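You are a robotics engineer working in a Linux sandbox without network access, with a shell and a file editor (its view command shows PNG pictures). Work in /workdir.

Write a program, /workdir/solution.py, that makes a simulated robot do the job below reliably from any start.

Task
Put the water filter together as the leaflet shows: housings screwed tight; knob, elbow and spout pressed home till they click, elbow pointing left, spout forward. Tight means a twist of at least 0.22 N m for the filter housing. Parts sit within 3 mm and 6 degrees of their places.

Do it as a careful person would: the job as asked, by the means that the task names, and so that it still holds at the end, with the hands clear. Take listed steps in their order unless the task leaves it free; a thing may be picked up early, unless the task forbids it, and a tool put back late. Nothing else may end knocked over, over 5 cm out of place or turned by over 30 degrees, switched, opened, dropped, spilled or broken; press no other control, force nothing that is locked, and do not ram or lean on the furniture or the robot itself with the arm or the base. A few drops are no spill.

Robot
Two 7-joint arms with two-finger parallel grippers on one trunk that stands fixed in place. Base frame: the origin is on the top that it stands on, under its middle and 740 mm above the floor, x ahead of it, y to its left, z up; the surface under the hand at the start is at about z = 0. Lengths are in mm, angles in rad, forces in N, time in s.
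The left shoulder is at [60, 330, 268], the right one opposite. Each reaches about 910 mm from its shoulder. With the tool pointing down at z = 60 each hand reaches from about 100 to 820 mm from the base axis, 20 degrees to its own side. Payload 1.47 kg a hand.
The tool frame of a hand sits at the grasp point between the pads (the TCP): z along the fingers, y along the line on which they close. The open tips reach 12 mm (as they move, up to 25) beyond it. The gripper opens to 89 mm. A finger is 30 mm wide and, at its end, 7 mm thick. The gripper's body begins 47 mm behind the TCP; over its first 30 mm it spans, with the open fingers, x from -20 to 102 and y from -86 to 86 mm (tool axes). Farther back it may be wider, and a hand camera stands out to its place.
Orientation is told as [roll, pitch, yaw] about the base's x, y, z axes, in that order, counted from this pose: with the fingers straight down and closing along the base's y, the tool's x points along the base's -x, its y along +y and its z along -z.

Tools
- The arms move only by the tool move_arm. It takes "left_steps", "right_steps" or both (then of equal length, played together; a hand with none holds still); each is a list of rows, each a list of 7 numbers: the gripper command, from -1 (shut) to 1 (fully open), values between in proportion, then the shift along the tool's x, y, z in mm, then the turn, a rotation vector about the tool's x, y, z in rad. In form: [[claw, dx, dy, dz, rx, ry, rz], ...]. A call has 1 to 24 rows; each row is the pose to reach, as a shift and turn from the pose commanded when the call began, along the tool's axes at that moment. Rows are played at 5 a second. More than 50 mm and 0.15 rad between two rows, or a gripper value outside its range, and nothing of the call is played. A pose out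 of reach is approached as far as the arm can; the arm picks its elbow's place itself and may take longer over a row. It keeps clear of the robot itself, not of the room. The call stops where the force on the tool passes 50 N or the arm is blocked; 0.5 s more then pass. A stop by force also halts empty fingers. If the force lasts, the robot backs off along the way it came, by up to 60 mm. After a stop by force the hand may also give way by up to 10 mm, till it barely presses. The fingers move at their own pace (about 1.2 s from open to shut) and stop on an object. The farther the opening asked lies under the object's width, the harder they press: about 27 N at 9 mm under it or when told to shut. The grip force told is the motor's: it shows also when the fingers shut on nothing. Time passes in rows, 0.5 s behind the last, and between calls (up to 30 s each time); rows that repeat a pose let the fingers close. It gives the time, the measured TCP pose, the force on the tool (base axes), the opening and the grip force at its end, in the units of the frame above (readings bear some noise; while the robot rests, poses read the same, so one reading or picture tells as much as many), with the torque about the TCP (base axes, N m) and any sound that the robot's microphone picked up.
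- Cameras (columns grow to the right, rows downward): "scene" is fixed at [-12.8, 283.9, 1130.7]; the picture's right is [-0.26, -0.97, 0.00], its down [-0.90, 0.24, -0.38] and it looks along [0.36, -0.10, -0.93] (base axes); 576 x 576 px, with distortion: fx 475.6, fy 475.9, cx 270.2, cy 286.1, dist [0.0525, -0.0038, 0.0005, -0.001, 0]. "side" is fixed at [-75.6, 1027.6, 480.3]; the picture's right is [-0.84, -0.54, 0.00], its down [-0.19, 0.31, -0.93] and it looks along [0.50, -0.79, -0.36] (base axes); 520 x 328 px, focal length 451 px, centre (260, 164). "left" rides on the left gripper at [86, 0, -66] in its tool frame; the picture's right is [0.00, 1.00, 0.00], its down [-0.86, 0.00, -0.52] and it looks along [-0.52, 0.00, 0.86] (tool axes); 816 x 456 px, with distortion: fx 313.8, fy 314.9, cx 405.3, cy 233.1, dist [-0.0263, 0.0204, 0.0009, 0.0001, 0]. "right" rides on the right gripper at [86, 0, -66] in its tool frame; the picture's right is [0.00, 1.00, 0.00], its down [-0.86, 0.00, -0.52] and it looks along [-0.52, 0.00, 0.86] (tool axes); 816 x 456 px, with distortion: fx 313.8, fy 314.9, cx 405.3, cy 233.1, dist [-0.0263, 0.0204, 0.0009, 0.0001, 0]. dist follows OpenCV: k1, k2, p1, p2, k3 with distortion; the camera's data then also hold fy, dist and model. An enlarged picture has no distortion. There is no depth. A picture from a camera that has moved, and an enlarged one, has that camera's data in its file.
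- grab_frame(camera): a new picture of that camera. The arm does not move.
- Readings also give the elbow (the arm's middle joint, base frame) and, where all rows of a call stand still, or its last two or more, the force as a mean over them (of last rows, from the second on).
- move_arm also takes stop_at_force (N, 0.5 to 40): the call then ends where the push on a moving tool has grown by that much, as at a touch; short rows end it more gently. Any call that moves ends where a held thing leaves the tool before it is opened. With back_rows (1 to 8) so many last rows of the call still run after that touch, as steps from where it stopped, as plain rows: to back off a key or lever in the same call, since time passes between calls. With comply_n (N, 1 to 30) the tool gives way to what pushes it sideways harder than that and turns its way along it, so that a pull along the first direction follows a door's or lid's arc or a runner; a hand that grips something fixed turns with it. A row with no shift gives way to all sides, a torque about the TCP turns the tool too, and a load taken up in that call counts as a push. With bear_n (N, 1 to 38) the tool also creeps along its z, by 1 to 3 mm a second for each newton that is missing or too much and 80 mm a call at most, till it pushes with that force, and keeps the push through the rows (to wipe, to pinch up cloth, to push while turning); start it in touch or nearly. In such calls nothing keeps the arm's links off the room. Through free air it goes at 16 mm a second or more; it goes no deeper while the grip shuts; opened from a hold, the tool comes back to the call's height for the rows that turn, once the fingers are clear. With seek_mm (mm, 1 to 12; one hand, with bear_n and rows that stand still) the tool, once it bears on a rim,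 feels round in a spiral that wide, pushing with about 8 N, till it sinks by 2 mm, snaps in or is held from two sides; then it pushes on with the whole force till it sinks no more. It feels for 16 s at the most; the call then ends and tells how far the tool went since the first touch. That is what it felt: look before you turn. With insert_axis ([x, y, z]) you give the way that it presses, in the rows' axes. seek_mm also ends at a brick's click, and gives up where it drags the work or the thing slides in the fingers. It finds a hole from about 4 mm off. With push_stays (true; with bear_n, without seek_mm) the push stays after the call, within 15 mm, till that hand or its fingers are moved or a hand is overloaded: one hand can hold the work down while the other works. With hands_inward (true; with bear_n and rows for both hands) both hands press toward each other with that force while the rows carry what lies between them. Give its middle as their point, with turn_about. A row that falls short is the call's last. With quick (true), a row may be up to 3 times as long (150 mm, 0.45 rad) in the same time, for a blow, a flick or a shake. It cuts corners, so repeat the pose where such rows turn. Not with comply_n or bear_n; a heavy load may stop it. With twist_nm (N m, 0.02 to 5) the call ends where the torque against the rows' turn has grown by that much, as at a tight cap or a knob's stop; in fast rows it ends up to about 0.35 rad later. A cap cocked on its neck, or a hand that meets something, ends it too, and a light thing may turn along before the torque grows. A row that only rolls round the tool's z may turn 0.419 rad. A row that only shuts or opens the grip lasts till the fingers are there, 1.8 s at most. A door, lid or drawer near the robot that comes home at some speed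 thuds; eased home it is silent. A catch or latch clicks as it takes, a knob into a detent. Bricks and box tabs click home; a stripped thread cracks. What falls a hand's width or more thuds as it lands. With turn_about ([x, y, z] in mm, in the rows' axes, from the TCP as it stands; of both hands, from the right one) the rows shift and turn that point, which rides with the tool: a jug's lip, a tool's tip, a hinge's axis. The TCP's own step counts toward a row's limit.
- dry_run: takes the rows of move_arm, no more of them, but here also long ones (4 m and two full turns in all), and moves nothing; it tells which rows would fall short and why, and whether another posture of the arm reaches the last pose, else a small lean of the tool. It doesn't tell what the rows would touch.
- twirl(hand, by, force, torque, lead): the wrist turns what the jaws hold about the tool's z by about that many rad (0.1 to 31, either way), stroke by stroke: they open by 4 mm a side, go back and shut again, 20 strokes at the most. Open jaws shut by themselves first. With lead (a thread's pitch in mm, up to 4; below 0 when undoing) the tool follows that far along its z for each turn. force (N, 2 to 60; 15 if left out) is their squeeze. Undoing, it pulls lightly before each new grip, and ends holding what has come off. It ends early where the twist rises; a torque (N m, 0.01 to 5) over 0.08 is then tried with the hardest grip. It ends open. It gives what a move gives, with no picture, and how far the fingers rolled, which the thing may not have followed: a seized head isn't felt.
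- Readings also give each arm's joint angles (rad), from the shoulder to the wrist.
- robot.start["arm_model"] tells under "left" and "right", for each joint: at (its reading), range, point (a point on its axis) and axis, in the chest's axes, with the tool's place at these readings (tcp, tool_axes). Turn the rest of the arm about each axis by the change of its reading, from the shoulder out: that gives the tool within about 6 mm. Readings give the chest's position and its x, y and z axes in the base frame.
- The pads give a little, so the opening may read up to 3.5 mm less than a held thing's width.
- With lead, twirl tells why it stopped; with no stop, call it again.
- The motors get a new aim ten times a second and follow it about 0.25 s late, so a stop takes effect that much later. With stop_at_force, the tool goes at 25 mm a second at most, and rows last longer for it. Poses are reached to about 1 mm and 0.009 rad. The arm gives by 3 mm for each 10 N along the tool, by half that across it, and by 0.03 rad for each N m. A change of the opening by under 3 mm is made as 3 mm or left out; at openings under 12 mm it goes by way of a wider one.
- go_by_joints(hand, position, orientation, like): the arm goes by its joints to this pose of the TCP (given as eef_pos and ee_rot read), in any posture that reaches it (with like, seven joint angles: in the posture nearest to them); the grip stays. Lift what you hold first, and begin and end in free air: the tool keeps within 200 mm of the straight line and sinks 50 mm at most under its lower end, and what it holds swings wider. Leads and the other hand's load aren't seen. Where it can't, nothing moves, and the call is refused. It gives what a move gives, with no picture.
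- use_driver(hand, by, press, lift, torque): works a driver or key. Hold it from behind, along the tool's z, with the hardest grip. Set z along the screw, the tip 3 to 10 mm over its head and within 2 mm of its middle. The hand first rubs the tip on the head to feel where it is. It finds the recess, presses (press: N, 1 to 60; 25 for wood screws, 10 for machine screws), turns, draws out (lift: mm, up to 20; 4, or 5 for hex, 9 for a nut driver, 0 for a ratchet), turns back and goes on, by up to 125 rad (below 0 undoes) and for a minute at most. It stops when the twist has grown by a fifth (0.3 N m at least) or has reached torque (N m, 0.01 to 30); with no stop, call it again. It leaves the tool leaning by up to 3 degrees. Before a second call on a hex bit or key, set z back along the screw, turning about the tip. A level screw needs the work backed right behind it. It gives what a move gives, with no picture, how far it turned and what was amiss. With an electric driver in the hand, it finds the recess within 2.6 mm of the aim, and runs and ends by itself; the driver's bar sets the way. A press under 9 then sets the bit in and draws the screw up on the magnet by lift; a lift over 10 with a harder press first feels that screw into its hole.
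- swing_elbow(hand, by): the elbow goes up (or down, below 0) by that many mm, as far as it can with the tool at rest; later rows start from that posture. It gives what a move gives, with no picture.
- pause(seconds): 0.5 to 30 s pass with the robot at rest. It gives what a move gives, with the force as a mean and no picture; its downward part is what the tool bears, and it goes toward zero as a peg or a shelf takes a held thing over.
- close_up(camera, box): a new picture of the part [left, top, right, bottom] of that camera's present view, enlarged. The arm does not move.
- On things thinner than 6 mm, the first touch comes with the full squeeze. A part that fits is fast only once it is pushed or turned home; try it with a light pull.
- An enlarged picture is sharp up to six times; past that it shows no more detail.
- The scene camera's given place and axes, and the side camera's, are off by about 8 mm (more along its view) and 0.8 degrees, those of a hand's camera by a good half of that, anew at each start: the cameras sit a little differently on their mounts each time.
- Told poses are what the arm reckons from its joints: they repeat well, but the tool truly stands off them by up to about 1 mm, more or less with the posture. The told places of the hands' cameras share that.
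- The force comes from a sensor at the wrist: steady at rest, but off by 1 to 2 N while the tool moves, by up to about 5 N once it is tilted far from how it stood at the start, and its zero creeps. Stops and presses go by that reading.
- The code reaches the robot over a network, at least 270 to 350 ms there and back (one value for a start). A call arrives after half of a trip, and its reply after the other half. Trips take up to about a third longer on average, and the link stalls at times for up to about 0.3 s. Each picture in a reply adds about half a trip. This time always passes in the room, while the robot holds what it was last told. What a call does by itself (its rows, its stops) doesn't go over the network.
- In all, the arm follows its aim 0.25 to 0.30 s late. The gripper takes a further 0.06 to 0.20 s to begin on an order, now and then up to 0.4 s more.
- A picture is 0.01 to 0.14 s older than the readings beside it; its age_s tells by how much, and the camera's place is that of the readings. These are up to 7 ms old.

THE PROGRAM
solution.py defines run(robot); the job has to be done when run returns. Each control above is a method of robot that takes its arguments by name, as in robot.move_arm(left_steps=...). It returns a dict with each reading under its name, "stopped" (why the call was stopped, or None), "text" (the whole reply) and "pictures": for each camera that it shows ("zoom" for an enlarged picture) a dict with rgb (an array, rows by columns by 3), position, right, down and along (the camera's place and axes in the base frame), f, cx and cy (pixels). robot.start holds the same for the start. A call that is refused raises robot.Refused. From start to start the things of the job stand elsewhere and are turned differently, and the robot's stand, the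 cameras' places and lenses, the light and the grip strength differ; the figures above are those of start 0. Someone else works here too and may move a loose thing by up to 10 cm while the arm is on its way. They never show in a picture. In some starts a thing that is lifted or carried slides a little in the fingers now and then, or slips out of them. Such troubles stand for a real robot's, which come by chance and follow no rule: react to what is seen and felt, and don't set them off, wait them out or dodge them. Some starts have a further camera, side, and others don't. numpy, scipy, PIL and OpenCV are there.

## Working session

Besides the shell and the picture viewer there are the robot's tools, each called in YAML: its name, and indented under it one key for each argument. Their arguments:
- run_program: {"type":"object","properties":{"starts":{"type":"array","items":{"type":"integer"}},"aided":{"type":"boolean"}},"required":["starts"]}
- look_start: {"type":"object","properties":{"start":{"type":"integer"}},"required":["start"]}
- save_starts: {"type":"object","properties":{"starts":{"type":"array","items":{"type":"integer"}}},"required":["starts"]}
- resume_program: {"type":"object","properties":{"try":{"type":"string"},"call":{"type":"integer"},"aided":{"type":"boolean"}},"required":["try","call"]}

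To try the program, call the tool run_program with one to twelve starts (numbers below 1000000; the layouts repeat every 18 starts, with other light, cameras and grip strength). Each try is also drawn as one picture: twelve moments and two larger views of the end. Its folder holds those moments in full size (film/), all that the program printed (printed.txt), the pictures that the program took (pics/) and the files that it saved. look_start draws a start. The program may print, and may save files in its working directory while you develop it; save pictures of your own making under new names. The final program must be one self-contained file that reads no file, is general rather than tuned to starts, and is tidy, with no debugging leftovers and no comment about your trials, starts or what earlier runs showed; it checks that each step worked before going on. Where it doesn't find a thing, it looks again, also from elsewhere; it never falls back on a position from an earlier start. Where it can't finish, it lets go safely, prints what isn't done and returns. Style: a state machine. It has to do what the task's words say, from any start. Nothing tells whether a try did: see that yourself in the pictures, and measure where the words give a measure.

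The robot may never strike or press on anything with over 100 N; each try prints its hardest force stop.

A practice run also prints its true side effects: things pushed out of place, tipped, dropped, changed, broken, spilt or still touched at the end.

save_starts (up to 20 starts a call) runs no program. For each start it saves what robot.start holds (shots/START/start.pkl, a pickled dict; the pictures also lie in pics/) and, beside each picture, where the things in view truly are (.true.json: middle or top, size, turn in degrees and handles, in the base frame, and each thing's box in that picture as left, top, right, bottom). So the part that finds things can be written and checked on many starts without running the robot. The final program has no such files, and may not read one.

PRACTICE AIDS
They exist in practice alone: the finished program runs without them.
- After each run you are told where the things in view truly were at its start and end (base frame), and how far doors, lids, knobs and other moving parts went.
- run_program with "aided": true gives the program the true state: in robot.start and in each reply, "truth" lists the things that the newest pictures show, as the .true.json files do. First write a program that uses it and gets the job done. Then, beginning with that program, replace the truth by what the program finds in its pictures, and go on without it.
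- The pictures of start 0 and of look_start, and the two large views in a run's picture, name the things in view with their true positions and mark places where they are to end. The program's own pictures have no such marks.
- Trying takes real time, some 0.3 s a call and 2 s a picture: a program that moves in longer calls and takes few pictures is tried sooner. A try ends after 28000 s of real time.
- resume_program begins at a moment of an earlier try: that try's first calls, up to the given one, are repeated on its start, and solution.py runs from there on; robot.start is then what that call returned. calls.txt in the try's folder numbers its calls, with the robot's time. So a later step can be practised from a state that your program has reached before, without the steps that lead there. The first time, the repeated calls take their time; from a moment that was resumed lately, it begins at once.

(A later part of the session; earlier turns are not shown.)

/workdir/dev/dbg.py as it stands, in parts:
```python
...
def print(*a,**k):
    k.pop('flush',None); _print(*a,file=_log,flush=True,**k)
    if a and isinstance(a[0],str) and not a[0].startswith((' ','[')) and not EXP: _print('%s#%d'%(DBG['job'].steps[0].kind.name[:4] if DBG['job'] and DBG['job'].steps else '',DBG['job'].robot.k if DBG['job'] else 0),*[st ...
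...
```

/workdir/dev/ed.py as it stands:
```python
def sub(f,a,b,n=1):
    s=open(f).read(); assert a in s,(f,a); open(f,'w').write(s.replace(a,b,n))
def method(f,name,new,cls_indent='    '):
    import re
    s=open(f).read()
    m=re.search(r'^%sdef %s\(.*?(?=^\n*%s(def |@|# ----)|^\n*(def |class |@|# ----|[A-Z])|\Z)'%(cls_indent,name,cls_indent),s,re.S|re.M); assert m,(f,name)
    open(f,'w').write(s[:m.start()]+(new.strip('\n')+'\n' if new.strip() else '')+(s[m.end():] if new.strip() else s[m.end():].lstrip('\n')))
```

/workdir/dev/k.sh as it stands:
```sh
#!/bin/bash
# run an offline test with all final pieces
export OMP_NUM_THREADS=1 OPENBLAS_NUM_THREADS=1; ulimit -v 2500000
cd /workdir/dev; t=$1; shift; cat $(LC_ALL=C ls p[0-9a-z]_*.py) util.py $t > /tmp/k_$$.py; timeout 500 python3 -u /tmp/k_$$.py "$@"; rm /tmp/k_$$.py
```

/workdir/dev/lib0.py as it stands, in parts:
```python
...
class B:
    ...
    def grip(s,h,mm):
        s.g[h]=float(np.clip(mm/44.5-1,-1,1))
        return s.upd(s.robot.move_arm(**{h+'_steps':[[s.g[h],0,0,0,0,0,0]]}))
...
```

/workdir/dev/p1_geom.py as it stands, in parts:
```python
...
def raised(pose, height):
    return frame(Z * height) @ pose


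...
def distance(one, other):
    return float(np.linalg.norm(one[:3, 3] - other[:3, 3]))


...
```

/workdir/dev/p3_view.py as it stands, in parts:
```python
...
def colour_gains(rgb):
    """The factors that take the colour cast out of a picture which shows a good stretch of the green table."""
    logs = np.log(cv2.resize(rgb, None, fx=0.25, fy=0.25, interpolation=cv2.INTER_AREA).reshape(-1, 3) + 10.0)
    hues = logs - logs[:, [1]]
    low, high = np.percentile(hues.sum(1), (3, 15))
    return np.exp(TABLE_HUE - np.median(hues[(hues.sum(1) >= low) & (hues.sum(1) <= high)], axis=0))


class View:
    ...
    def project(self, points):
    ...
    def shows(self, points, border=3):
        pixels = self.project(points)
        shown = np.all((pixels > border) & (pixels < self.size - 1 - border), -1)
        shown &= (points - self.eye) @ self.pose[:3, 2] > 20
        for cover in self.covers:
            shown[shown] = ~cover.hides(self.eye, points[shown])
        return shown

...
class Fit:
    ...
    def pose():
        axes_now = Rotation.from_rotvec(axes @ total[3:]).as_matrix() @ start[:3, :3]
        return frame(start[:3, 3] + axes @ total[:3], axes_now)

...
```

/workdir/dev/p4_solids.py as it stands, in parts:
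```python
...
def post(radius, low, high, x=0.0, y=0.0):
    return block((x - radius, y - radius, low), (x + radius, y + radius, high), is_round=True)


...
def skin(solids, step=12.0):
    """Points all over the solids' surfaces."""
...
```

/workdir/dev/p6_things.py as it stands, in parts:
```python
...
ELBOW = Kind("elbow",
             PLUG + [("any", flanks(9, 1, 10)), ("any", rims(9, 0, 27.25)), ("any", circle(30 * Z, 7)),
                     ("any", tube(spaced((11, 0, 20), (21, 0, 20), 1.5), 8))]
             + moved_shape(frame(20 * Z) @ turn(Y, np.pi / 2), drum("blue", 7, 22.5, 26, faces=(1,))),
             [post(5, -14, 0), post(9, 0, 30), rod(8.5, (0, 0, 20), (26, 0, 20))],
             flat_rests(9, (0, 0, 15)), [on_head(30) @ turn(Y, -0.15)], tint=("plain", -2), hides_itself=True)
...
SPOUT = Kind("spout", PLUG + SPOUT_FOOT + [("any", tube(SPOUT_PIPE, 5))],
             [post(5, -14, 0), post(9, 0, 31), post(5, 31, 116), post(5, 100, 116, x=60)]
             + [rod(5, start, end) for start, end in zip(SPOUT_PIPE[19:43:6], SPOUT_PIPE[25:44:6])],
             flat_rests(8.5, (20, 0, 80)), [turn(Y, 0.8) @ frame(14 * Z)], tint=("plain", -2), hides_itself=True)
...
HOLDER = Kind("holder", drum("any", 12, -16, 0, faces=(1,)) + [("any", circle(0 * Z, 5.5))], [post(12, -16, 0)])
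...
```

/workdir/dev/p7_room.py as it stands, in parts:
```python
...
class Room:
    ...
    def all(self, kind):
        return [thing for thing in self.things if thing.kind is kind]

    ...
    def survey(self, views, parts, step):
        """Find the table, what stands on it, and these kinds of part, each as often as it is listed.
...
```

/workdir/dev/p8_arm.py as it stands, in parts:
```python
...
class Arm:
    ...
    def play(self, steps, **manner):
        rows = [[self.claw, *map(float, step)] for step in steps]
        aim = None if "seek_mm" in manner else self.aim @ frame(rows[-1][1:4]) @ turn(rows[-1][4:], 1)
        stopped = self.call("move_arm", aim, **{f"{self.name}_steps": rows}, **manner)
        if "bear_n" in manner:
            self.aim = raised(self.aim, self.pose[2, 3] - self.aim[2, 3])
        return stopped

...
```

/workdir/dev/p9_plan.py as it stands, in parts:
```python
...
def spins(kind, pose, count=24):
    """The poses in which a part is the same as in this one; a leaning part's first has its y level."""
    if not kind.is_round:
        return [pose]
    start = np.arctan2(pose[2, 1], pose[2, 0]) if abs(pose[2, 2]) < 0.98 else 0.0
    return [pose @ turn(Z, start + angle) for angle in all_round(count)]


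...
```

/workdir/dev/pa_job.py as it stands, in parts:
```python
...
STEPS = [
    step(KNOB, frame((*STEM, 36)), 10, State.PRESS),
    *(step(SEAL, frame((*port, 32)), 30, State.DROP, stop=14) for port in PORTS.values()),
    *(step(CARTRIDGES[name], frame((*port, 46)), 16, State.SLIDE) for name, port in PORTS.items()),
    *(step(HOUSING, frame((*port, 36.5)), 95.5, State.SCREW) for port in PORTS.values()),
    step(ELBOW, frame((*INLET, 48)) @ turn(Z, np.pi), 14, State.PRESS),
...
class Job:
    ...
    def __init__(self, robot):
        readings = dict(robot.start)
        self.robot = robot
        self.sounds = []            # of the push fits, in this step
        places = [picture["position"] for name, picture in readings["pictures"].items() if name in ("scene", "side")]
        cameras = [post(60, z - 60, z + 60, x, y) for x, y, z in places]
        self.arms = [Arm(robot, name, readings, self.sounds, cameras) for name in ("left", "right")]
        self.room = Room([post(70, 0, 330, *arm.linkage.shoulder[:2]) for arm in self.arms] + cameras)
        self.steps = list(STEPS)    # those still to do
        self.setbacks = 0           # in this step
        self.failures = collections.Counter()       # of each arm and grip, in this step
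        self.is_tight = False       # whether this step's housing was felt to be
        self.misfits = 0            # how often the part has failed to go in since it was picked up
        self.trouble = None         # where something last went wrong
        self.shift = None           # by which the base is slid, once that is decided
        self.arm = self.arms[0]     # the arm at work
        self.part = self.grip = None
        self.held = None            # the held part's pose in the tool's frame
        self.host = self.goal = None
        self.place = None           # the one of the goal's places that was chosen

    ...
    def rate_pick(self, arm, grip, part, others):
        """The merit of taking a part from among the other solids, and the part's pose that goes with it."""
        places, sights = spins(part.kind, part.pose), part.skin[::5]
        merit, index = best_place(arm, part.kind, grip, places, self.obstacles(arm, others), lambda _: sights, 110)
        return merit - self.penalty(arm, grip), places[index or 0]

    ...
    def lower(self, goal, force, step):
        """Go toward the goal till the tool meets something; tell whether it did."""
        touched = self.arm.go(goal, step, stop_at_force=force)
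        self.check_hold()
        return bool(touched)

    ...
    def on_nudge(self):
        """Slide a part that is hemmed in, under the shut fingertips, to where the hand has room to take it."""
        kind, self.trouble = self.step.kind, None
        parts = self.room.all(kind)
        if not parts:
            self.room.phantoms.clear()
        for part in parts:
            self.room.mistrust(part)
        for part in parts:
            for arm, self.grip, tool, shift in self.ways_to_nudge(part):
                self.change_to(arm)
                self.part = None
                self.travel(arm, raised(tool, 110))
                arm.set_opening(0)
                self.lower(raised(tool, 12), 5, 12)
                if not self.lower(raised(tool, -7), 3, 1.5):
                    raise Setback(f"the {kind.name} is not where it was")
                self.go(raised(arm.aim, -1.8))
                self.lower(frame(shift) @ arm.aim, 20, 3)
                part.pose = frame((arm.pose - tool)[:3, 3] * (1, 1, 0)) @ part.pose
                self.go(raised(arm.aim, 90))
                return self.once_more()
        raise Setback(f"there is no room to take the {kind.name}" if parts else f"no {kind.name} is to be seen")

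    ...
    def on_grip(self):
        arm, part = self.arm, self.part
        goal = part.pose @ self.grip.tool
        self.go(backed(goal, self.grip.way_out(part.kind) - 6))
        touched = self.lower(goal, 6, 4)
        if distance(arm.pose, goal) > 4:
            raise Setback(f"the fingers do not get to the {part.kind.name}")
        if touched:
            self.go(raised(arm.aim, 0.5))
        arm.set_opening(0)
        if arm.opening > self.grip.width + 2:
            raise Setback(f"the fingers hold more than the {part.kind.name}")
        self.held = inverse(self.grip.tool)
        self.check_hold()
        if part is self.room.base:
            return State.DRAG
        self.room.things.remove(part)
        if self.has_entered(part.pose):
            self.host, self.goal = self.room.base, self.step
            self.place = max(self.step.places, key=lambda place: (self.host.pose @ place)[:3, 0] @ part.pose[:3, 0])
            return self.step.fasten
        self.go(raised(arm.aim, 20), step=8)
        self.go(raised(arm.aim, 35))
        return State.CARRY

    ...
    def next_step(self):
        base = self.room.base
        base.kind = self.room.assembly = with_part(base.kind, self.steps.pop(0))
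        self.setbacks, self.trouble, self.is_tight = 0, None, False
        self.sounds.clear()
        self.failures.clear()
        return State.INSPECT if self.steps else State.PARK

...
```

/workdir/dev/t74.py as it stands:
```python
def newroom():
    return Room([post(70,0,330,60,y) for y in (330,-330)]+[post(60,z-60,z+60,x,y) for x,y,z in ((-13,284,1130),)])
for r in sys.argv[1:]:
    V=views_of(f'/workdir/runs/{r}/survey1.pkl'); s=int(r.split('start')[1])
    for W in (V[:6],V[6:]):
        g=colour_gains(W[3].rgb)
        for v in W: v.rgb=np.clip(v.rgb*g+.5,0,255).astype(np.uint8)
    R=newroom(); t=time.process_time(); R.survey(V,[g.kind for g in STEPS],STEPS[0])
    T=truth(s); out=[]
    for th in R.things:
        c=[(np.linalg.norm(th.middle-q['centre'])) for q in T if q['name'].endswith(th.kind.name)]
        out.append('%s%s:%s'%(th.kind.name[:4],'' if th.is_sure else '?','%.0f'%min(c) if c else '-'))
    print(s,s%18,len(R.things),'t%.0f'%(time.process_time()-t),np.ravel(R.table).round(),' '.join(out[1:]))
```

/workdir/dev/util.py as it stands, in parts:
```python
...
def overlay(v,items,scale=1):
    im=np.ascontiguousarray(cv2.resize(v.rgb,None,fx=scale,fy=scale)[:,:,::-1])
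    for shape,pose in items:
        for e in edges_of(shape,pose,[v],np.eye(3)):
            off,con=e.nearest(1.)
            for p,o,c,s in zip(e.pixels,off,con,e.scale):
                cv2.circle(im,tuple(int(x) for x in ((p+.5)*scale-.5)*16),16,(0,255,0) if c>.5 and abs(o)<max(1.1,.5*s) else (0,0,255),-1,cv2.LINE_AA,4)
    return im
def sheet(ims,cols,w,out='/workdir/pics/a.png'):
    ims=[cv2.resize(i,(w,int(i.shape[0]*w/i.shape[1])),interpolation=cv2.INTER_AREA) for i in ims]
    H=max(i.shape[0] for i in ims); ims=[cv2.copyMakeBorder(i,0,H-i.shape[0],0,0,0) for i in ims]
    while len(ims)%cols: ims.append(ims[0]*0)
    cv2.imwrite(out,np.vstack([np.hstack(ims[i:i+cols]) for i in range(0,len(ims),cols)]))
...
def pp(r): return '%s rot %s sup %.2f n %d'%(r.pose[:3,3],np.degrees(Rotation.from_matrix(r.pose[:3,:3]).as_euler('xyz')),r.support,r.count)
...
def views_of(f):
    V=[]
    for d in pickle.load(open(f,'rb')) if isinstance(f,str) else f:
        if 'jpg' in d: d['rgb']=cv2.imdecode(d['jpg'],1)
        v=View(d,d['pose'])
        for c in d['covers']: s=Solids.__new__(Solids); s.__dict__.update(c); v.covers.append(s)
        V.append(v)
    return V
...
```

```bash
cd /workdir/dev; L(){ sed -n "$2p" ../runs/037_start$1/log.txt | sed -E 's/ +/ /g; s/stopped in row ([0-9]+) \([a-z]+ hand\): the force on the tool changed.*muc/TOUCH\1/; s/move_arm //; s/\[ /[/g; s/stop_at_force/saf/' | grep -vE "found (housing|.*cartridge|knob|base)" | cut -c1-175; echo; }; L 447 388,400; L 447 434,446; L 447 534,546;  L 442 441,470; L 439 424,436; L 441 436,446; L 432 376,386; L 432 400,446
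```

```text
[679 t1349 cpu309] MAKE_ROOM right seal
[679 t1349 cpu309] INSPECT right seal
 FORCED NUDGE
[679 t1349 cpu310] NUDGE right seal
 #684 {'saf': 5} at [348.7 95.9 52. ] op 0.0 F[0.6 -0.3 0.2] T[0.07, 0.08, 0.0] 
 #685 {'saf': 3} at [348.6 95.8 32.7] op 0.0 F[0.3 -0.5 -0.2] T[0.1, 0.04, 0.01] 
nudge: the seal is not where it was
[685 t1374 cpu312] RECOVER left seal
[686 t1375 cpu312] SURVEY left seal
 survey 12 12 views

[762 t1513 cpu327] MAKE_ROOM left seal
[762 t1513 cpu327] INSPECT left seal
 FORCED NUDGE
[762 t1513 cpu328] NUDGE left seal
 #765 {'saf': 5} at [250.5 100.8 53.4] op 0.0 F[0.5 -0.3 0.2] T[0.06, 0.05, 0.01] 
 #766 {'saf': 3} at [250.3 100.5 34.8] op 0.0 F[0.2 -0.3 0.2] T[0.05, 0.02, 0.01] 
nudge: the seal is not where it was
[766 t1531 cpu330] RECOVER left seal
[767 t1532 cpu330] SURVEY left seal
 survey 14 12 views

[919 t1799 cpu361] MAKE_ROOM right seal
[919 t1799 cpu361] INSPECT right seal
 closely 78 seal True [290.4 -56.6 7.6] [-10. 0.2 0.6] -> [291.6 -58.1 9.9] [-10.1 0.8 0.3] true [292. -58. 12.] y-88.0 t170 d[-0.3 0.3 0.3]
 closely 79 seal True [527.3 -223.6 21.3] [-14.6 47.2 86.6] -> [527.4 -223.6 21.9] [-14. 45.8 87.4] true [528. -223. 23.] y-24.0 t131 d[-1.2 1.2 0.6]
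 FORCED NUDGE
[937 t1832 cpu365] NUDGE right seal
 #940 {'saf': 5} at [291.5 -58.1 55.7] op 0.0 F[0. 0.2 1.1] T[-0.05, 0.02, 0.01] 
 #941 {'saf': 3} at [291.7 -57.6 37.4] op 0.0 F[0.1 0.3 1.4] T[-0.07, 0.02, 0.01] 
nudge: the seal is not where it was
[941 t1853 cpu367] RECOVER right seal
[942 t1854 cpu367] SURVEY right seal
 survey 17 12 views

[717 t1420 cpu319] MAKE_ROOM right seal
[717 t1420 cpu319] INSPECT right seal
 FORCED NUDGE
[717 t1420 cpu321] NUDGE right seal
 #720 {'saf': 5} at [162.5 108.9 52.2] op 0.0 F[-0.1 0.8 0.5] T[-0.11, 0.02, -0.01] 
 #721 {'saf': 3} at [162.5 109. 35.9] op 0.0 F[0.2 0.6 0.9] T[-0.09, 0.07, 0.0] stopped in row 13 (right hand): the force on the tool changed by as mu 
 #723 {'saf': 20} at [187.1 108.9 35.8] op 0.0 F[-3.5 -0.6 6.3] T[-0.01, 0.15, 0.03] 
[724 t1450 cpu323] INSPECT right seal
 closely 75 seal True [187.1 108.9 10.7] [-0.3 0.4 -0. ] -> [180.2 104.7 12.2] [-0.2 0.4 -0. ] true [180. 104. 15.] y-7.0 t0 d[0.2 0.7 -0.3]
 closely 76 seal True [285.3 -113.7 -0.1] [-0.1 0.1 0. ] -> [285.4 -113.8 0.8] [0.3 -0.1 -0. ] true [285. -114. 3.] y-69.0 t180 d[0.4 0.2 0.3]
 closely 77 seal True [260. -305.8 31.1] [-0.3 0. 37.7] -> [258.3 -303. 42.3] [-19.9 2.7 37.3] true [258. -303. 44.] y-147.0 t20 d[-0.1 0.7 0.7]
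[762 t1531 cpu327] CHOOSE right seal
[762 t1531 cpu338] NUDGE right seal
 #768 {'saf': 5} at [181.4 103.5 54.2] op 0.0 F[1.2 -0.1 0.1] T[0.02, 0.16, 0.04] 
 #769 {'saf': 3} at [181.6 103.6 36.2] op 0.0 F[1.2 0.7 0.6] T[-0.08, 0.18, 0.07] TOUCH13 
 #771 {'saf': 20} at [206.3 103.3 36.3] op 0.0 F[-2.9 0.3 7.5] T[-0.01, 0.33, 0.08] 
[772 t1571 cpu340] INSPECT left seal
 closely 78 seal True [205. 104. 12.2] [-0.2 0.4 -0. ] -> [192.2 109.7 12.8] [0.1 -0.1 -0. ] true [192. 109. 15.] y-9.0 t0 d[0.2 0.7 0.3]
 closely 79 seal True [285.4 -113.8 0.8] [0.3 -0.1 -0. ] -> [285.4 -113.7 1.1] [0.2 -0.2 -0. ] true [285. -114. 3.] y-69.0 t180 d[0.4 0.3 0.6]
 closely 80 seal True [258.3 -303. 42.3] [-19.9 2.7 37.3] -> [258.2 -303.2 42.3] [-20.1 2.8 37.2] true [258. -303. 44.] y-147.0 t20 d[-0.3 0.6 0.6]
[804 t1634 cpu343] CHOOSE right seal
[804 t1634 cpu353] NUDGE right seal
 #810 {'saf': 5} at [193.2 109.3 55.2] op 0.0 F[1.3 0.8 -0.5] T[-0.09, 0.19, 0.07] 
 #811 {'saf': 3} at [193.4 109.1 36.4] op 0.0 F[0.6 1.1 0.6] T[-0.1, 0.11, 0.07] 
nudge: the seal is not where it was
[811 t1668 cpu355] RECOVER left seal
[812 t1670 cpu355] SURVEY left seal
 survey 12 12 views

[784 t1632 cpu630] MAKE_ROOM left seal
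[784 t1632 cpu633] INSPECT left seal
 FORCED NUDGE
[784 t1632 cpu634] NUDGE left seal
 #787 {'saf': 5} at [268.8 423. 53.9] op 0.0 F[0.1 0.5 -1.1] T[-0.12, 0.07, 0.03] 
 #788 {'saf': 3} at [268.9 423.7 36.6] op 0.0 F[-0.1 0.4 -0.7] T[-0.12, 0.05, 0.03] TOUCH13 
 #790 {'saf': 20} at [293. 423.2 36.4] op 0.0 F[-5.5 0.7 8.4] T[-0.13, 0.19, -0.02] 
[791 t1658 cpu636] INSPECT left seal
 closely 68 seal True [291.8 422.5 11.6] [0.2 -0.5 0. ] -> [279.1 418.7 12.7] [-0.4 -0.1 0. ] true [279. 419. 15.] y1.0 t0 d[0.1 -0.3 0.2]
 closely 69 seal True [468.7 422.2 11.7] [0.5 0.6 -0.1] -> [468.5 422.4 13.2] [0.2 0.1 -0.1] true [468. 424. 15.] y0.0 t0 d[0.5 -1.6 0.7]
 closely 70 seal True [414.8 447.5 8.4] [-0.8 -0. -0. ] -> [414.8 447.9 11.6] [-11.5 -0.2 0. ] true [414. 449. 13.] y-4.0 t13 d[0.8 -0.6 1.1]

[677 t1514 cpu428] MAKE_ROOM left seal
[677 t1514 cpu428] INSPECT left seal
 FORCED NUDGE
[677 t1514 cpu429] NUDGE left seal
 #680 {'saf': 5} at [249.3 453.3 53.2] op 0.0 F[-0.6 0.8 0.5] T[-0.05, -0.1, 0.03] 
 #681 {'saf': 3} at [249.6 453.3 36.4] op 0.0 F[-0.9 0.6 1.2] T[-0.05, -0.14, 0.04] TOUCH13 
 #683 {'saf': 20} at [267.4 435.9 36.3] op 0.0 F[-3.5 4. 7.1] T[0.03, -0.09, 0.02] 
[684 t1539 cpu430] INSPECT left seal
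 closely 80 seal True [266.2 435.2 10.8] [0.2 -0.2 0. ] -> [257.8 439.1 13. ] [0. 0.2 0. ] true [258. 439. 15.] y-6.0 t0 d[-0.2 0.1 0.5]
 closely 81 seal True [446.7 427.4 10.6] [-0.2 0.6 0.1] -> [447.4 424.5 12.9] [0.3 0.2 0.1] true [448. 425. 15.] y-8.0 t0 d[-0.6 -0.5 0.4]

[712 t1508 cpu680] MAKE_ROOM left seal
[712 t1508 cpu680] INSPECT left seal
 closely 29 seal True [339.7 442.6 7.6] [-3.3 3.6 -135.1] -> [340.3 442.3 9.7] [-6.8 7.5 -135.4] true [340. 442. 12.] y11.0 t169 d[0.3 -0.2 0.2]
 FORCED NUDGE
[721 t1531 cpu683] NUDGE left seal
 #724 {'saf': 5} at [428.2 413.1 45.7] op 0.0 F[-0.3 0.2 0. ] T[-0.01, 0.0, -0.01] 
 #725 {'saf': 3} at [428.6 413.4 28.7] op 0.0 F[-0.5 0.3 0.2] T[-0.02, -0.04, -0.02] TOUCH13 
 #727 {'saf': 20} at [428. 434.7 28.8] op 0.0 F[-1.6 2.4 3.8] T[-0.01, 0.0, 0.0] TOUCH9h 
[728 t1554 cpu684] INSPECT left seal
 closely 30 seal True [428. 434.7 4.1] [-0.1 0. -0. ] -> [427.6 428.5 5.1] [0. -0.2 0. ] true [427. 428. 7.] y-15.0 t0 d[0.6 0.5 0.6]

carry: the seal is not in the fingers
[768 t1624 cpu692] RECOVER left seal
[771 t1628 cpu692] SURVEY left seal
 survey 17 3 views
 found seal [427.9 428.9 3.9] [0.3 -0.4 0. ] True T [427. 428. 7.] y-15.0 t0 d[0.9 0.9 -0.6]
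 found seal [342.5 331.7 32.3] [-84.3 88.1 57. ] False T [341. 333. 33.] y51.0 t90 d[-0.4 0.3 -0.7]
[781 t1644 cpu695] MAKE_ROOM left seal
[781 t1644 cpu695] INSPECT left seal
 closely 34 seal True [342.5 331.7 32.3] [-84.3 88.1 57. ] -> [342.8 331.8 33. ] [-98.8 88.1 42. ] true [341. 333. 33.] y51.0 t90 d[-0.1 0.4 -0. ]
[790 t1662 cpu696] CHOOSE left seal
 chose left seal [427.9 428.9 3.9] [0.4 -0.1 -45. ] grip cost 14.0 rise 16.0
[790 t1662 cpu697] APPROACH left seal
 fit 35 find_again m0.81 n84 moved [-0.2 -0.3 1. ] [-0.3 0. -0. ] -> [427.6 428.6 7.5] [0.2 -0.2 -45. ]
 true [427. 428. 7.] y-15.0 t0 d[0.6 0.6 0.5]
 fit 36 find_again m0.63 n58 moved [0.2 -0.4 -0.3] [0.3 0.2 0. ] -> [427.8 428.2 7.1] [0.3 0.1 -45. ]
 true [427. 428. 7.] y-15.0 t0 d[0.8 0.2 0.1]
[797 t1673 cpu697] GRIP left seal
 #799 {'saf': 6} at [444.4 445.2 37.5] op 24.0 F[-0.8 0.7 1.2] T[0.08, -0.05, -0.01] TOUCH3h 
grip: the fingers do not get to the seal
[799 t1676 cpu697] RECOVER left seal
[801 t1679 cpu697] SURVEY left seal
 survey 18 3 views
 found seal [427.7 428.6 4. ] [0. 0.3 -45. ] True T [427. 428. 7.] y-15.0 t0 d[0.7 0.6 -0.5]
 found seal [342.5 331.8 32.2] [-92.2 88.1 49.4] False T [341. 333. 33.] y51.0 t90 d[-0.5 0.4 -0.8]
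[811 t1696 cpu700] MAKE_ROOM left seal
[811 t1696 cpu700] INSPECT left seal
 closely 37 seal True [342.5 331.8 32.2] [-92.2 88.1 49.4] -> [342.8 331.8 32.8] [-96.2 88.1 44.5] true [341. 333. 33.] y51.0 t90 d[-0.2 0.4 -0.2]
[820 t1713 cpu701] CHOOSE left seal
 chose left seal [427.7 428.6 4. ] [-0. -0.3 135. ] grip cost 9.1 rise 22.0
[820 t1713 cpu702] APPROACH left seal
 fit 38 find_again m0.83 n71 moved [0.2 -0.3 0.5] [0. -0.1 -0. ] -> [427.8 428.3 7. ] [-0.1 -0.2 135. ]
 true [427. 428. 7.] y-15.0 t0 d[0.8 0.3 0. ]
 fit 39 find_again m0.82 n70 moved [-0.4 0.4 0.7] [0. -0.1 -0. ] -> [427.4 428.7 7.7] [-0.1 -0.2 135. ]
 true [427. 428. 7.] y-15.0 t0 d[0.4 0.7 0.7]
[827 t1729 cpu703] GRIP left seal
 #829 {'saf': 6} at [441.7 451.9 41.7] op 20.0 F[-0.3 0. 0.3] T[0.01, -0.01, -0.03] TOUCH5h 
grip: the fingers do not get to the seal
[829 t1733 cpu703] RECOVER left seal
[831 t1735 cpu703] SURVEY left seal
```

```bash
cd /workdir/dev; L(){ sed -n "$2p" ../runs/037_start$1/log.txt | sed -E 's/ +/ /g; s/stopped in row ([0-9]+) \([a-z]+ hand\): the force on the tool changed.*muc/TOUCH\1/; s/move_arm //; s/\[ /[/g; s/stop_at_force/saf/' | grep -vE "found (housing|.*cartridge|knob|base)" | cut -c1-175; echo; }; L 441 171,260; L 442 374,396; cat /tmp/r1.txt
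```

```text
 fit 35 find_again m0.64 n331 moved [1.7 -0.3 1. ] [0. 0.1 0. ] -> [500.1 -9. 1. ] [-0.1 -0.1 -161.2]
 fit 36 on_verify m0.60 n59 moved [0. 0.5 -0.9] [-1. 0.3 -0.5] -> [356.6 -42.6 116.1] [0.6 0.8 108.3]
[288 t574 cpu131] INSPECT right elbow
 closely 37 elbow False [372.1 -291.8 33.2] [-174.9 7.5 -129.4] -> [372.1 -291.8 33.2] [-174.9 7.5 -129.4] true [323. -324. 28.] y67.0 t0 d[44.8 25.9 -3.8]
inspect: the elbow is not where it was
[299 t593 cpu133] RECOVER right elbow
[300 t596 cpu133] SURVEY right elbow
 survey 4 12 views
 found seal [248.5 452.4 10.8] [0.2 -0.2 0. ] True T [250. 452. 15.] y-8.0 t0 d[-1.5 0.4 -1.7]
 found seal [447.5 425.6 10.6] [0.3 0.5 -0. ] True T [448. 425. 15.] y-8.0 t0 d[-0.5 0.6 -1.9]
 found seal [348.3 438.8 10.4] [0.1 -0.3 -0. ] True T [349. 438. 15.] y-8.0 t0 d[-0.7 0.8 -2.1]
 found elbow [325.9 -317.6 17.1] [0.3 -2.9 -114.1] True T [323. -324. 28.] y67.0 t0 d[-0.5 -1.1 -2.5]
[340 t664 cpu181] MAKE_ROOM right elbow
[340 t664 cpu181] INSPECT right elbow
[340 t664 cpu181] CHOOSE right elbow
 chose right elbow [325.9 -317.6 17.1] [0.3 -2.9 -114.1] grip cost 0.0 rise 30.0
[340 t664 cpu182] APPROACH right elbow
 fit 38 find_again m0.41 n41 moved [0.6 -0. -0.2] [0.1 -0.1 0.4] -> [323. -325.1 25.3] [0.4 -2.8 -113.7]
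 true [323. -324. 28.] y67.0 t0 d[0. -1.1 -2.5]
 fit 39 find_again m0.39 n38 moved [-1.3 -2.4 1.4] [0.5 -0. 0.2] -> [321.7 -327.6 26.9] [0.2 -2.3 -113.5]
 true [323. -324. 28.] y67.0 t0 d[-1.3 -3.6 -1.1]
[348 t707 cpu182] GRIP right elbow
 #350 {'saf': 6} at [325.7 -318.7 55. ] op 32.1 F[-0.3 -0.1 -0.4] T[0.0, -0.05, 0.02] 
 #351 {} at [325.5 -318.6 55.1] op 18.0 F[-0.7 0. -0.2] T[0.01, -0.04, 0.02] 
[353 t716 cpu182] CARRY right elbow
 DROPPING elbow at [570.7 -61.2 106.5] f 0.76
 #356 {} at [569. -57.1 142.1] op 42.9 F[-0.8 -0.2 -0.3] T[0.01, -0.12, 0.03] ['thud'] tip [-98. -61.1 44.5]
carry: the elbow is not in the fingers
[358 t726 cpu183] RECOVER right elbow
[361 t731 cpu183] SURVEY right elbow
 survey 5 3 views
 found elbow [485.2 -88.1 34.6] [-162.4 -3.5 -161.9] False T [477. -98. 21.] y20.0 t169 d[0.3 4.7 6.6]
[371 t752 cpu194] MAKE_ROOM right elbow
[371 t752 cpu194] INSPECT right elbow
 closely 40 elbow True [485.2 -88.1 34.6] [-162.4 -3.5 -161.9] -> [483.3 -87.9 29.8] [-161.5 3.3 -159.5] true [477. -98. 21.] y20.0 t169 d[-0.5 4.8 0.7]
[381 t782 cpu196] CHOOSE right elbow
 chose right elbow [483.3 -87.9 29.8] [-161.5 3.3 -159.5] grip cost 20 rise 26.0
[381 t782 cpu219] APPROACH right elbow
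 fit 41 find_again m0.15 n15 moved [-0.7 -3.3 -0.2] [0. 0. -0.6] -> [475.8 -96.5 21.5] [-161.5 3.3 -160.1]
 true [477. -98. 21.] y20.0 t169 d[-0.5 4.8 0.7]
approach: the elbow is not where it was
[387 t821 cpu219] RECOVER right elbow
[388 t823 cpu219] SURVEY right elbow
 survey 6 3 views
 found elbow [484.1 -94.8 29.6] [-172.7 -3.4 23.8] False T [477. -98. 21.] y20.0 t169 d[15. 7.8 1.2]
[398 t841 cpu234] MAKE_ROOM right elbow
[398 t841 cpu234] INSPECT right elbow
 closely 42 elbow True [484.1 -94.8 29.6] [-172.7 -3.4 23.8] -> [483.5 -94.9 29.6] [177.5 -0.7 25.4] true [477. -98. 21.] y20.0 t169 d[14.6 6.5 0.7]
[407 t874 cpu236] CHOOSE right elbow
 chose right elbow [483.5 -94.9 29.6] [177.5 -0.7 25.4] grip cost 20 rise 30.0
[407 t874 cpu247] APPROACH right elbow
 fit 43 find_again m0.17 n21 moved [2.6 -2.6 -0.3] [-0. -0. -0.8] -> [494.2 -94. 21.4] [177.4 -0.8 24.6]
 true [477. -98. 21.] y20.0 t169 d[14.6 6.5 0.7]
approach: the elbow is not where it was
[412 t896 cpu247] RECOVER right elbow
[413 t898 cpu247] SURVEY right elbow
 survey 7 3 views
 found elbow [483.5 -94.4 31.3] [179.4 11.4 -157.7] False T [477. -98. 21.] y20.0 t169 d[0. 1. 0.8]
[423 t914 cpu256] MAKE_ROOM right elbow
[423 t914 cpu256] INSPECT right elbow
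 closely 44 elbow True [483.5 -94.4 31.3] [179.4 11.4 -157.7] -> [483.8 -94.6 31.1] [-179.9 10.6 -159.6] true [477. -98. 21.] y20.0 t169 d[0.1 0.9 0.6]
[433 t944 cpu258] CHOOSE right elbow
 chose right elbow [483.8 -94.6 31.1] [-179.9 10.6 -159.6] grip cost 20 rise 30.0
[433 t944 cpu281] APPROACH right elbow
 fit 45 find_again m0.58 n52 moved [-0.9 1.4 -1. ] [0.1 -0. -0.8] -> [476.2 -95.7 20.6] [-180. 10.6 -160.4]
 true [477. -98. 21.] y20.0 t169 d[-0.8 2.3 0.6]
 fit 46 find_again m0.68 n59 moved [0.2 -0.1 -0.1] [-0.1 0.6 -0.6] -> [476.5 -95.8 21.5] [179.9 10. -161. ]
 true [477. -98. 21.] y20.0 t169 d[-0.5 2.2 0.6]
[441 t980 cpu281] GRIP right elbow
 #443 {'saf': 6} at [485.2 -107.8 45.7] op 32.1 F[0.7 -1.2 0.4] T[0.1, 0.05, 0.06] 

[599 t1204 cpu288] VERIFY right spout
 fit 68 find_again m0.72 n362 moved [1.9 0.9 0.2] [0. -0. -0.5] -> [339.1 -270.6 0.2] [-0. -0. 37.8]
 fit 69 on_verify m0.59 n46 moved [0.1 -0.2 0.2] [-0.4 -0.6 0.8] -> [464.1 -191.9 116.3] [0.2 -0.7 -51.4]
[603 t1208 cpu288] INSPECT right seal
 closely 70 seal False [379.9 61.7 32.8] [-1.5 61.7 120.8] -> [379.9 61.7 32.8] [-1.5 61.7 120.8] true [362. 89. 15.] y-5.0 t0 d[16.7 -25.5 18.9]
inspect: the seal is not where it was
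[616 t1235 cpu289] RECOVER left seal
[617 t1237 cpu289] SURVEY left seal
 survey 9 12 views
 found seal [363.4 88.8 13. ] [-0.2 0.5 -0. ] True T [362. 89. 15.] y-5.0 t0 d[1.4 -0.1 0.5]
 found seal [163.3 109.7 13. ] [-0.4 0.9 -0. ] True T [163. 107. 15.] y-5.0 t0 d[0.4 2.7 0.5]
 found seal [263.3 99.2 11.5] [0. 0. -0.] True T [262. 98. 15.] y-5.0 t0 d[1.3 1.2 -1. ]
[658 t1303 cpu296] MAKE_ROOM left seal
[658 t1303 cpu296] INSPECT left seal
[658 t1303 cpu296] CHOOSE left seal

437 5 19 t33 [ -75. -794.  738.  421.] leaf:12 base:2 tray:619 tray:3 seal:1 seal:1 seal:2 hous?:1 hous:1 hous:1 sedi:0 mine:0 knob?:1 carb:1 spou:3 hold:- hold:- elbo:2
```

```bash
cd /workdir/dev; cat > e_tmp.py <<'E'
from ed import *
sub('pa_job.py','''        self.is_tight = False       #''','''        self.snags = []             # the tool's poses that the fingers did not get to, in this step
        self.is_tight = False       #''')
sub('pa_job.py','''        places, sights = spins(part.kind, part.pose), part.skin[::5]
''','''        places, sights = spins(part.kind, part.pose), part.skin[::5]
        places = [place for place in places if all(distance(place @ grip.tool, snag) > 25 for snag in self.snags)] or places
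''')
sub('pa_job.py','''        if distance(arm.pose, goal) > 4:
''','''        if distance(arm.pose, goal) > 4:
            self.snags.append(goal)
''')
sub('pa_job.py','''        self.setbacks, self.trouble, self.is_tight = 0, None, False
''','''        self.setbacks, self.trouble, self.is_tight, self.snags = 0, None, False, []
''')
sub('pa_job.py','''if not self.lower(raised(tool, -7), 3, 1.5):''','''if not self.lower(raised(tool, -22), 3, 1.5):''')
E
python3 e_tmp.py; cat p4_solids.py p1_geom.py; (./k.sh t74.py 034_start360 034_start362 034_start364 034_start366 034_start370 036_start408 036_start411 037_start449 > /tmp/r2.txt 2>&1 &) ; sleep 280; cat /tmp/r1.txt /tmp/r2.txt
```

```text
# --------------------------------------------------------------------------------------
# Solids: boxes and cylinders that take up room and hide what lies behind them
# --------------------------------------------------------------------------------------


@dataclass
class Solid:
    pose: np.ndarray
    half: np.ndarray
    is_round: bool = False
    is_floor: bool = False      # a well-known surface that the fingers may come close to


def block(low, high, **manner):
    return Solid(frame(np.add(low, high) / 2), np.abs(np.subtract(high, low)) / 2, **manner)


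def rod(radius, start, end):
    along = np.subtract(end, start)
    axes = Rotation.align_vectors([along], [Z])[0].as_matrix()
    half = np.array([radius, radius, np.linalg.norm(along) / 2])
    return Solid(frame(np.add(start, end) / 2, axes), half, is_round=True)


def post(radius, low, high, x=0.0, y=0.0):
    return block((x - radius, y - radius, low), (x + radius, y + radius, high), is_round=True)


def moved(pose, solids):
    return [replace(solid, pose=pose @ solid.pose) for solid in solids]


def slimmed(solids, by):
    return [replace(solid, half=np.maximum(solid.half - by, 0.5)) for solid in solids]


def off_axis(solids, pose):
    """The solids that don't stand right under or over a pose."""
    return [solid for solid in solids if np.linalg.norm((solid.pose - pose)[:2, 3]) > 3]


def skin(solids, step=12.0):
    """Points all over the solids' surfaces."""
    found = []
    for solid in solids:
        ticks = [np.linspace(-1, 1, int(np.ceil(2 * half / step)) + 1) for half in solid.half]
        grid = np.stack(np.meshgrid(*ticks), -1).reshape(-1, 3)
        grid = grid[np.abs(grid).max(1) == 1]
        if solid.is_round:
            grid[:, :2] = unit(grid[:, :2]) * np.abs(grid[:, :2]).max(1, keepdims=True)
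        found.append(apply(solid.pose, grid * solid.half))
    return np.concatenate(found)


class Solids:
    FLOOR_GAIN = 8.0            # a gap to a floor counts this many times

    def __init__(self, solids):
        self.back = np.array([inverse(solid.pose) for solid in solids])
        self.middle = np.array([solid.pose[:3, 3] for solid in solids])
        self.half = np.array([solid.half for solid in solids])[:, None]
        self.size = np.linalg.norm(self.half[:, 0], axis=1)
        self.is_round = np.array([solid.is_round for solid in solids])[:, None]
        self.gain = np.array([self.FLOOR_GAIN if solid.is_floor else 1.0 for solid in solids])[:, None]

    def _local(self, points, which=slice(None)):
        back = self.back[which]
        return np.atleast_2d(points) @ back[:, :3, :3].transpose(0, 2, 1) + back[:, None, :3, 3]

    def _gaps(self, points, which=slice(None)):
        local = np.abs(self._local(points, which))
        radial = np.hypot(local[..., :1], local[..., 1:2])
        across = np.where(self.is_round[which, None], radial * (1, 0), local[..., :2])
        out = np.concatenate([across, local[..., 2:]], -1) - self.half[which]
        return np.linalg.norm(np.maximum(out, 0), axis=-1) + np.minimum(out.max(-1), 0)

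    def gap(self, points, radii=0.0, enough=40.0):
        """The least distance from balls round the points to any solid, up to enough."""
        middle = points.mean(0)
        size = np.max(np.linalg.norm(points - middle, axis=1) + radii)
        near = self._gaps(middle)[:, 0] < size + enough
        return float(np.min((self._gaps(points, near) - radii) * self.gain[near], initial=enough))

    def hides(self, eye, points):
        """Which of the points have a solid between them and the eye."""
        rays = points + 2.5 * unit(eye - points) - eye
        to_middle = self.middle - eye
        reach = np.sqrt(np.maximum(np.sum(to_middle ** 2, 1) - self.size ** 2, 0))
        ray_index, index = np.nonzero((unit(rays) @ to_middle.T > reach) | (reach == 0))
        start, half = self._local(eye)[index, 0].T, self.half[index, 0].T
        ray = np.einsum("nij,nj->in", self.back[index, :3, :3], rays[ray_index]) + 1e-9
        one, other = (-half - start) / ray, (half - start) / ray
        enter, leave = np.minimum(one, other).max(0), np.maximum(one, other).min(0)
        a, b = ray[0] ** 2 + ray[1] ** 2, ray[0] * start[0] + ray[1] * start[1]
        root = np.sqrt(np.maximum(b * b - a * (start[0] ** 2 + start[1] ** 2 - half[0] ** 2), 0))
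        enter = np.where(self.is_round[index, 0], np.maximum(enter, (-b - root) / a), enter)
        leave = np.where(self.is_round[index, 0], np.minimum(leave, (-b + root) / a), leave)
        return np.bincount(ray_index[np.maximum(enter, 0) < np.minimum(leave, 1)], minlength=len(points)) > 0


def self_hidden(shape, solids):
    """The shape without the edges that its own solids hide."""
    cover = Solids(slimmed(solids, 0.7))

    def merged(features, eye):
        columns = [np.concatenate(column) for column in zip(*(feature(eye) for feature in features))]
        seen = ~cover.hides(eye, columns[0])
        return [column[seen] for column in columns]

    return [(colour, functools.partial(merged, [feature for its, feature in shape if its == colour]))
            for colour in dict(shape)]
import collections
import contextlib
import copy
import enum
import functools
import itertools
import re
from dataclasses import dataclass, field, replace

import cv2
import numpy as np
from scipy.spatial.transform import Rotation
from scipy.stats import qmc

# --------------------------------------------------------------------------------------
# Frames: 4 x 4 matrices, lengths in mm
# --------------------------------------------------------------------------------------

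X, Y, Z = np.eye(3)


def frame(origin=(0, 0, 0), axes=np.eye(3)):
    pose = np.eye(4)
    pose[:3, :3], pose[:3, 3] = axes, origin
    return pose


def turn(axis, angle):
    return frame(axes=Rotation.from_rotvec(np.asarray(axis, float) * angle).as_matrix())


def inverse(pose):
    return frame(-pose[:3, :3].T @ pose[:3, 3], pose[:3, :3].T)


def apply(pose, points):
    return np.asarray(points, float) @ pose[:3, :3].T + pose[:3, 3]


def raised(pose, height):
    return frame(Z * height) @ pose


def backed(tool, way):
    return tool @ frame(-way * Z)


def levelled(pose):
    return frame(pose[:3, 3] * (1, 1, 0)) @ turn(Z, np.arctan2(pose[1, 0], pose[0, 0]))


def all_round(count):
    return np.arange(count) * 2 * np.pi / count


def unit(vectors):
    return vectors / (np.linalg.norm(vectors, axis=-1, keepdims=True) + 1e-12)


def rotvec(pose):
    return Rotation.from_matrix(pose[:3, :3]).as_rotvec()


def distance(one, other):
    return float(np.linalg.norm(one[:3, 3] - other[:3, 3]))


def box_corners(low, high):
    return np.array(list(itertools.product(*zip(low, high))), float)

437 5 19 t33 [ -75. -794.  738.  421.] leaf:12 base:2 tray:619 tray:3 seal:1 seal:1 seal:2 hous?:1 hous:1 hous:1 sedi:0 mine:0 knob?:1 carb:1 spou:3 hold:- hold:- elbo:2
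432 0 19 t50 [ -72. -443.  738.  772.] leaf:13 base:1 tray:4 tray:3 seal:5 seal:4 seal:4 hous?:1 hous?:1 hous?:1 sedi:1 mine:1 knob?:2 carb:0 spou:3 hold:- hold:- elbo:2
361 1 19 t36 [-150. -794.  639.  421.] leaf:13 base:2 tray:686 tray:2 seal:1 seal:0 seal:1 hous?:2 hous:1 hous:1 sedi:1 mine:1 knob?:2 carb:2 spou:1 hold:- hold:- elbo:2
367 7 19 t38 [ -72. -494.  738.  724.] leaf:13 base:2 tray:4 tray:3 seal:4 seal:4 seal:4 hous?:1 hous:1 hous:1 sedi:2 mine:1 knob?:2 carb:1 spou:2 hold:- hold:- elbo:3
363 3 19 t42 [ -72. -593.  741.  622.] leaf:13 base:1 tray:4 tray:2 seal:3 seal:3 seal:2 hous:1 hous?:1 hous:1 sedi:1 mine:1 knob?:1 carb:2 spou:3 hold:- hold:- elbo:1
405 9 19 t43 [ -72. -494.  741.  721.] leaf:13 base:2 tray:4 tray:2 seal:3 seal:4 seal:3 hous:2 hous:2 hous:2 sedi:0 mine:0 knob?:1 carb:0 spou:2 hold:- hold:- elbo:2
407 11 19 t58 [-150. -794.  639.  421.] leaf:13 base:1 tray:608 tray:2 seal:3 seal:2 seal:2 hous?:1 hous:1 hous:1 sedi:1 mine:1 knob?:2 carb:0 spou:2 hold:- hold:- elbo?:3
442 10 19 t36 [-150. -794.  639.  421.] leaf:13 base:2 tray:627 tray:2 seal:2 seal:2 seal:3 hous:1 hous:1 hous?:0 sedi:1 mine:1 knob?:1 carb:2 spou:4 hold:- hold:- elbo:2
360 0 19 t37 [ -72. -440.  738.  772.] leaf:13 base:1 tray:2 tray:4 seal:3 seal:2 seal:3 hous?:1 hous:1 hous:1 sedi:1 mine:1 knob?:0 carb:0 spou:3 hold:- hold:- elbo:2
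362 2 19 t34 [ -75. -791.  738.  421.] leaf:- base:1 tray:4 tray:1 seal:2 seal:3 seal:2 hous?:0 hous:1 hous:1 sedi:0 mine:1 knob?:1 carb:0 spou:3 hold:- hold:- elbo:1
364 4 19 t41 [ -75. -593.  738.  622.] leaf:12 base:1 tray:1 tray:4 seal:3 seal:3 seal:3 hous?:0 hous:1 hous:1 sedi:1 mine:1 knob?:1 carb:1 spou:3 hold:- hold:- elbo:1
366 6 19 t40 [ -72. -794.  738.  421.] leaf:12 base:2 tray:2 tray:4 seal:2 seal:2 seal:3 hous?:3 hous:2 hous?:1 sedi:1 mine:1 knob?:2 carb:1 spou:3 hold:- hold:- elbo:1
370 10 19 t38 [-150. -794.  639.  421.] leaf:13 base:2 tray:627 tray:1 seal:1 seal:2 seal:2 hous:1 hous?:1 hous:1 sedi:0 mine:1 knob?:2 carb:0 spou:3 hold:- hold:- elbo:1
408 12 19 t46 [ -75. -491.  738.  721.] leaf:13 base:2 tray:4 tray:1 seal:3 seal:3 seal:3 hous?:1 hous:1 hous?:1 sedi:1 mine:0 knob?:0 carb:1 spou?:258 elbo:2 hold:- hold:-
411 15 19 t36 [ -75. -794.  738.  421.] leaf:12 base:1 tray:1 tray:596 seal:1 seal:2 seal:1 hous?:1 hous:1 hous:1 sedi:1 mine:1 knob?:2 carb:1 spou:2 hold:- hold:- elbo:1
```

```bash
cd /workdir/dev; grep -E "survey|found (spout|elbow)" ../runs/036_start408/log.txt | head -6 | cut -c1-170; cat > t75.py <<'E'
def newroom():
    return Room([post(70,0,330,60,y) for y in (330,-330)]+[post(60,z-60,z+60,x,y) for x,y,z in ((-13,284,1130),)])
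r=sys.argv[1]
V=views_of(f'/workdir/runs/{r}/survey1.pkl'); s=int(r.split('start')[1])
for W in (V[:6],V[6:]):
    g=colour_gains(W[3].rgb)
    for v in W: v.rgb=np.clip(v.rgb*g+.5,0,255).astype(np.uint8)
_fa=fit_afresh
def fit_afresh(kind,start,spread,views,grain):
    f=_fa(kind,start,spread,views,grain)
    if kind in (SPOUT,ELBOW) and f.merit>.3: print(kind.name,start[:3,3],pp(f),'m %.2f'%f.merit)
    return f
R=newroom(); R.survey(V,[g.kind for g in STEPS],STEPS[0])
for t in R.things: print(t.kind.name,t.pose[:3,3])
p=R.all(ELBOW)[0].middle
ims=[]
for p in (R.all(SPOUT)[0].middle,R.all(HOLDER)[1].pose[:3,3]+50*Z):
  W=sorted([v for v in V if v.shows(p[None],30)[0]],key=lambda v:np.linalg.norm(v.eye-p))
  for v in (W*4)[:4]:
    c=v.project(p[None])[0]; r=v.focal[0]*150/np.linalg.norm(v.eye-p)
    M=np.array([[200/r,0,200-c[0]*200/r],[0,200/r,150-c[1]*200/r]])
    ims.append(cv2.warpAffine(overlay(v,[(SPOUT.shape,R.all(SPOUT)[0].pose)]),M,(400,300),flags=cv2.INTER_CUBIC))
sheet(ims,4,400)
E
./k.sh t75.py 036_start408;  cat /tmp/r1.txt /tmp/r2.txt | grep -E "^(374|449)"
```

```text
     survey 1 12 views
     found spout [ 207.2 -219.5   12.6] [89.5  0.  -9.2] False T [ 440. -381.   88.] y-9.0 t2 d[-215.7   90.1  -74.8]
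     found elbow [ 346.8 -334.1   18.3] [ -0.    0.1 -98.7] True T [ 345. -342.   28.] y81.0 t0 d[ 0.5 -0.8 -1.7]
     survey 2 3 views
     found spout [ 445.7 -352.2   18.8] [   0.5    0.8 -100.8] True T [ 440. -381.   88.] y-9.0 t2 d[-0.3  0.2 -1.8]
     found elbow [ 347.  -334.2   18.4] [   0.     0.3 -100.9] True T [ 345. -342.   28.] y81.0 t0 d[ 0.3 -0.8 -1.6]
spout [ 444.97 -353.85   20.31] [ 447.58 -355.14   17.74] rot [  1.27   0.08 -99.13] sup 0.45 n 239 m 0.42
spout [236.15 389.95  20.09] [230.61 390.13  20.78] rot [-0.09 -0.18 92.64] sup 0.40 n 213 m 0.37
spout [ 218.2  -178.74   12.79] [ 214.98 -178.08   11.02] rot [90.36 -0.11 -9.63] sup 0.58 n 431 m 0.56
spout [ 206.2  -247.74   12.79] [ 202.97 -247.68   10.23] rot [90.14  0.04 -9.28] sup 0.51 n 488 m 0.50
spout [ 206.59 -239.69   12.79] [ 205.28 -240.25   13.43] rot [-90.74   0.3  170.58] sup 0.38 n 482 m 0.36
spout [ 209.59 -224.69   12.79] [ 207.51 -226.96   13.06] rot [-90.27  -0.51 170.52] sup 0.33 n 476 m 0.32
spout [ 212.59 -206.69   12.79] [ 209.62 -207.17    9.59] rot [-89.71  -0.24 170.77] sup 0.41 n 487 m 0.39
elbow [ 346.61 -335.68   20.27] [ 346.76 -334.23   17.58] rot [ -0.     0.05 -98.69] sup 0.76 n 301 m 0.72
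elbow [336.12 393.02  20.09] [328.21 391.87  20.24] rot [-0.14  0.03 93.95] sup 0.35 n 151 m 0.32
wall [738.   0.   0.]
leaflet [536.37 475.75  -0.15]
base [476.54   9.44   0.01]
tray [ 353.42 -294.23    0.29]
tray [338.25 351.08   0.09]
seal [436.3  409.68   9.28]
seal [235.25 399.97   9.74]
seal [335.57 404.74   9.72]
housing [ 279.56 -256.25   31.71]
housing [ 362.96 -240.56    4.15]
housing [ 460.99 -254.94    4.03]
sediment cartridge [440.96 299.18   4.04]
mineral cartridge [341.28 294.57   3.91]
knob [ 129.16 -219.87   -0.  ]
carbon cartridge [204.43 257.45   4.03]
spout [ 214.98 -178.08   12.82]
elbow [ 346.76 -334.23   18.29]
holder [ 346.61 -335.68   20.27]
holder [ 444.97 -353.85   20.31]
374 14 19 t56 [ -72. -491.  741.  721.] leaf:12 base:2 tray:4 tray:2 seal:3 seal:4 seal:3 hous:1 hous:2 hous?:2 sedi:2 mine:1 knob?:1 carb:1 spou:2 hold:- hold:- elbo:3
449 17 19 t42 [ -72. -491.  738.  724.] leaf:13 base:2 tray:4 tray:4 seal:4 seal:4 seal:4 hous:1 hous:0 hous?:1 sedi:1 mine:1 knob?:2 carb:2 spou:3 hold:- hold:- elbo:2
```

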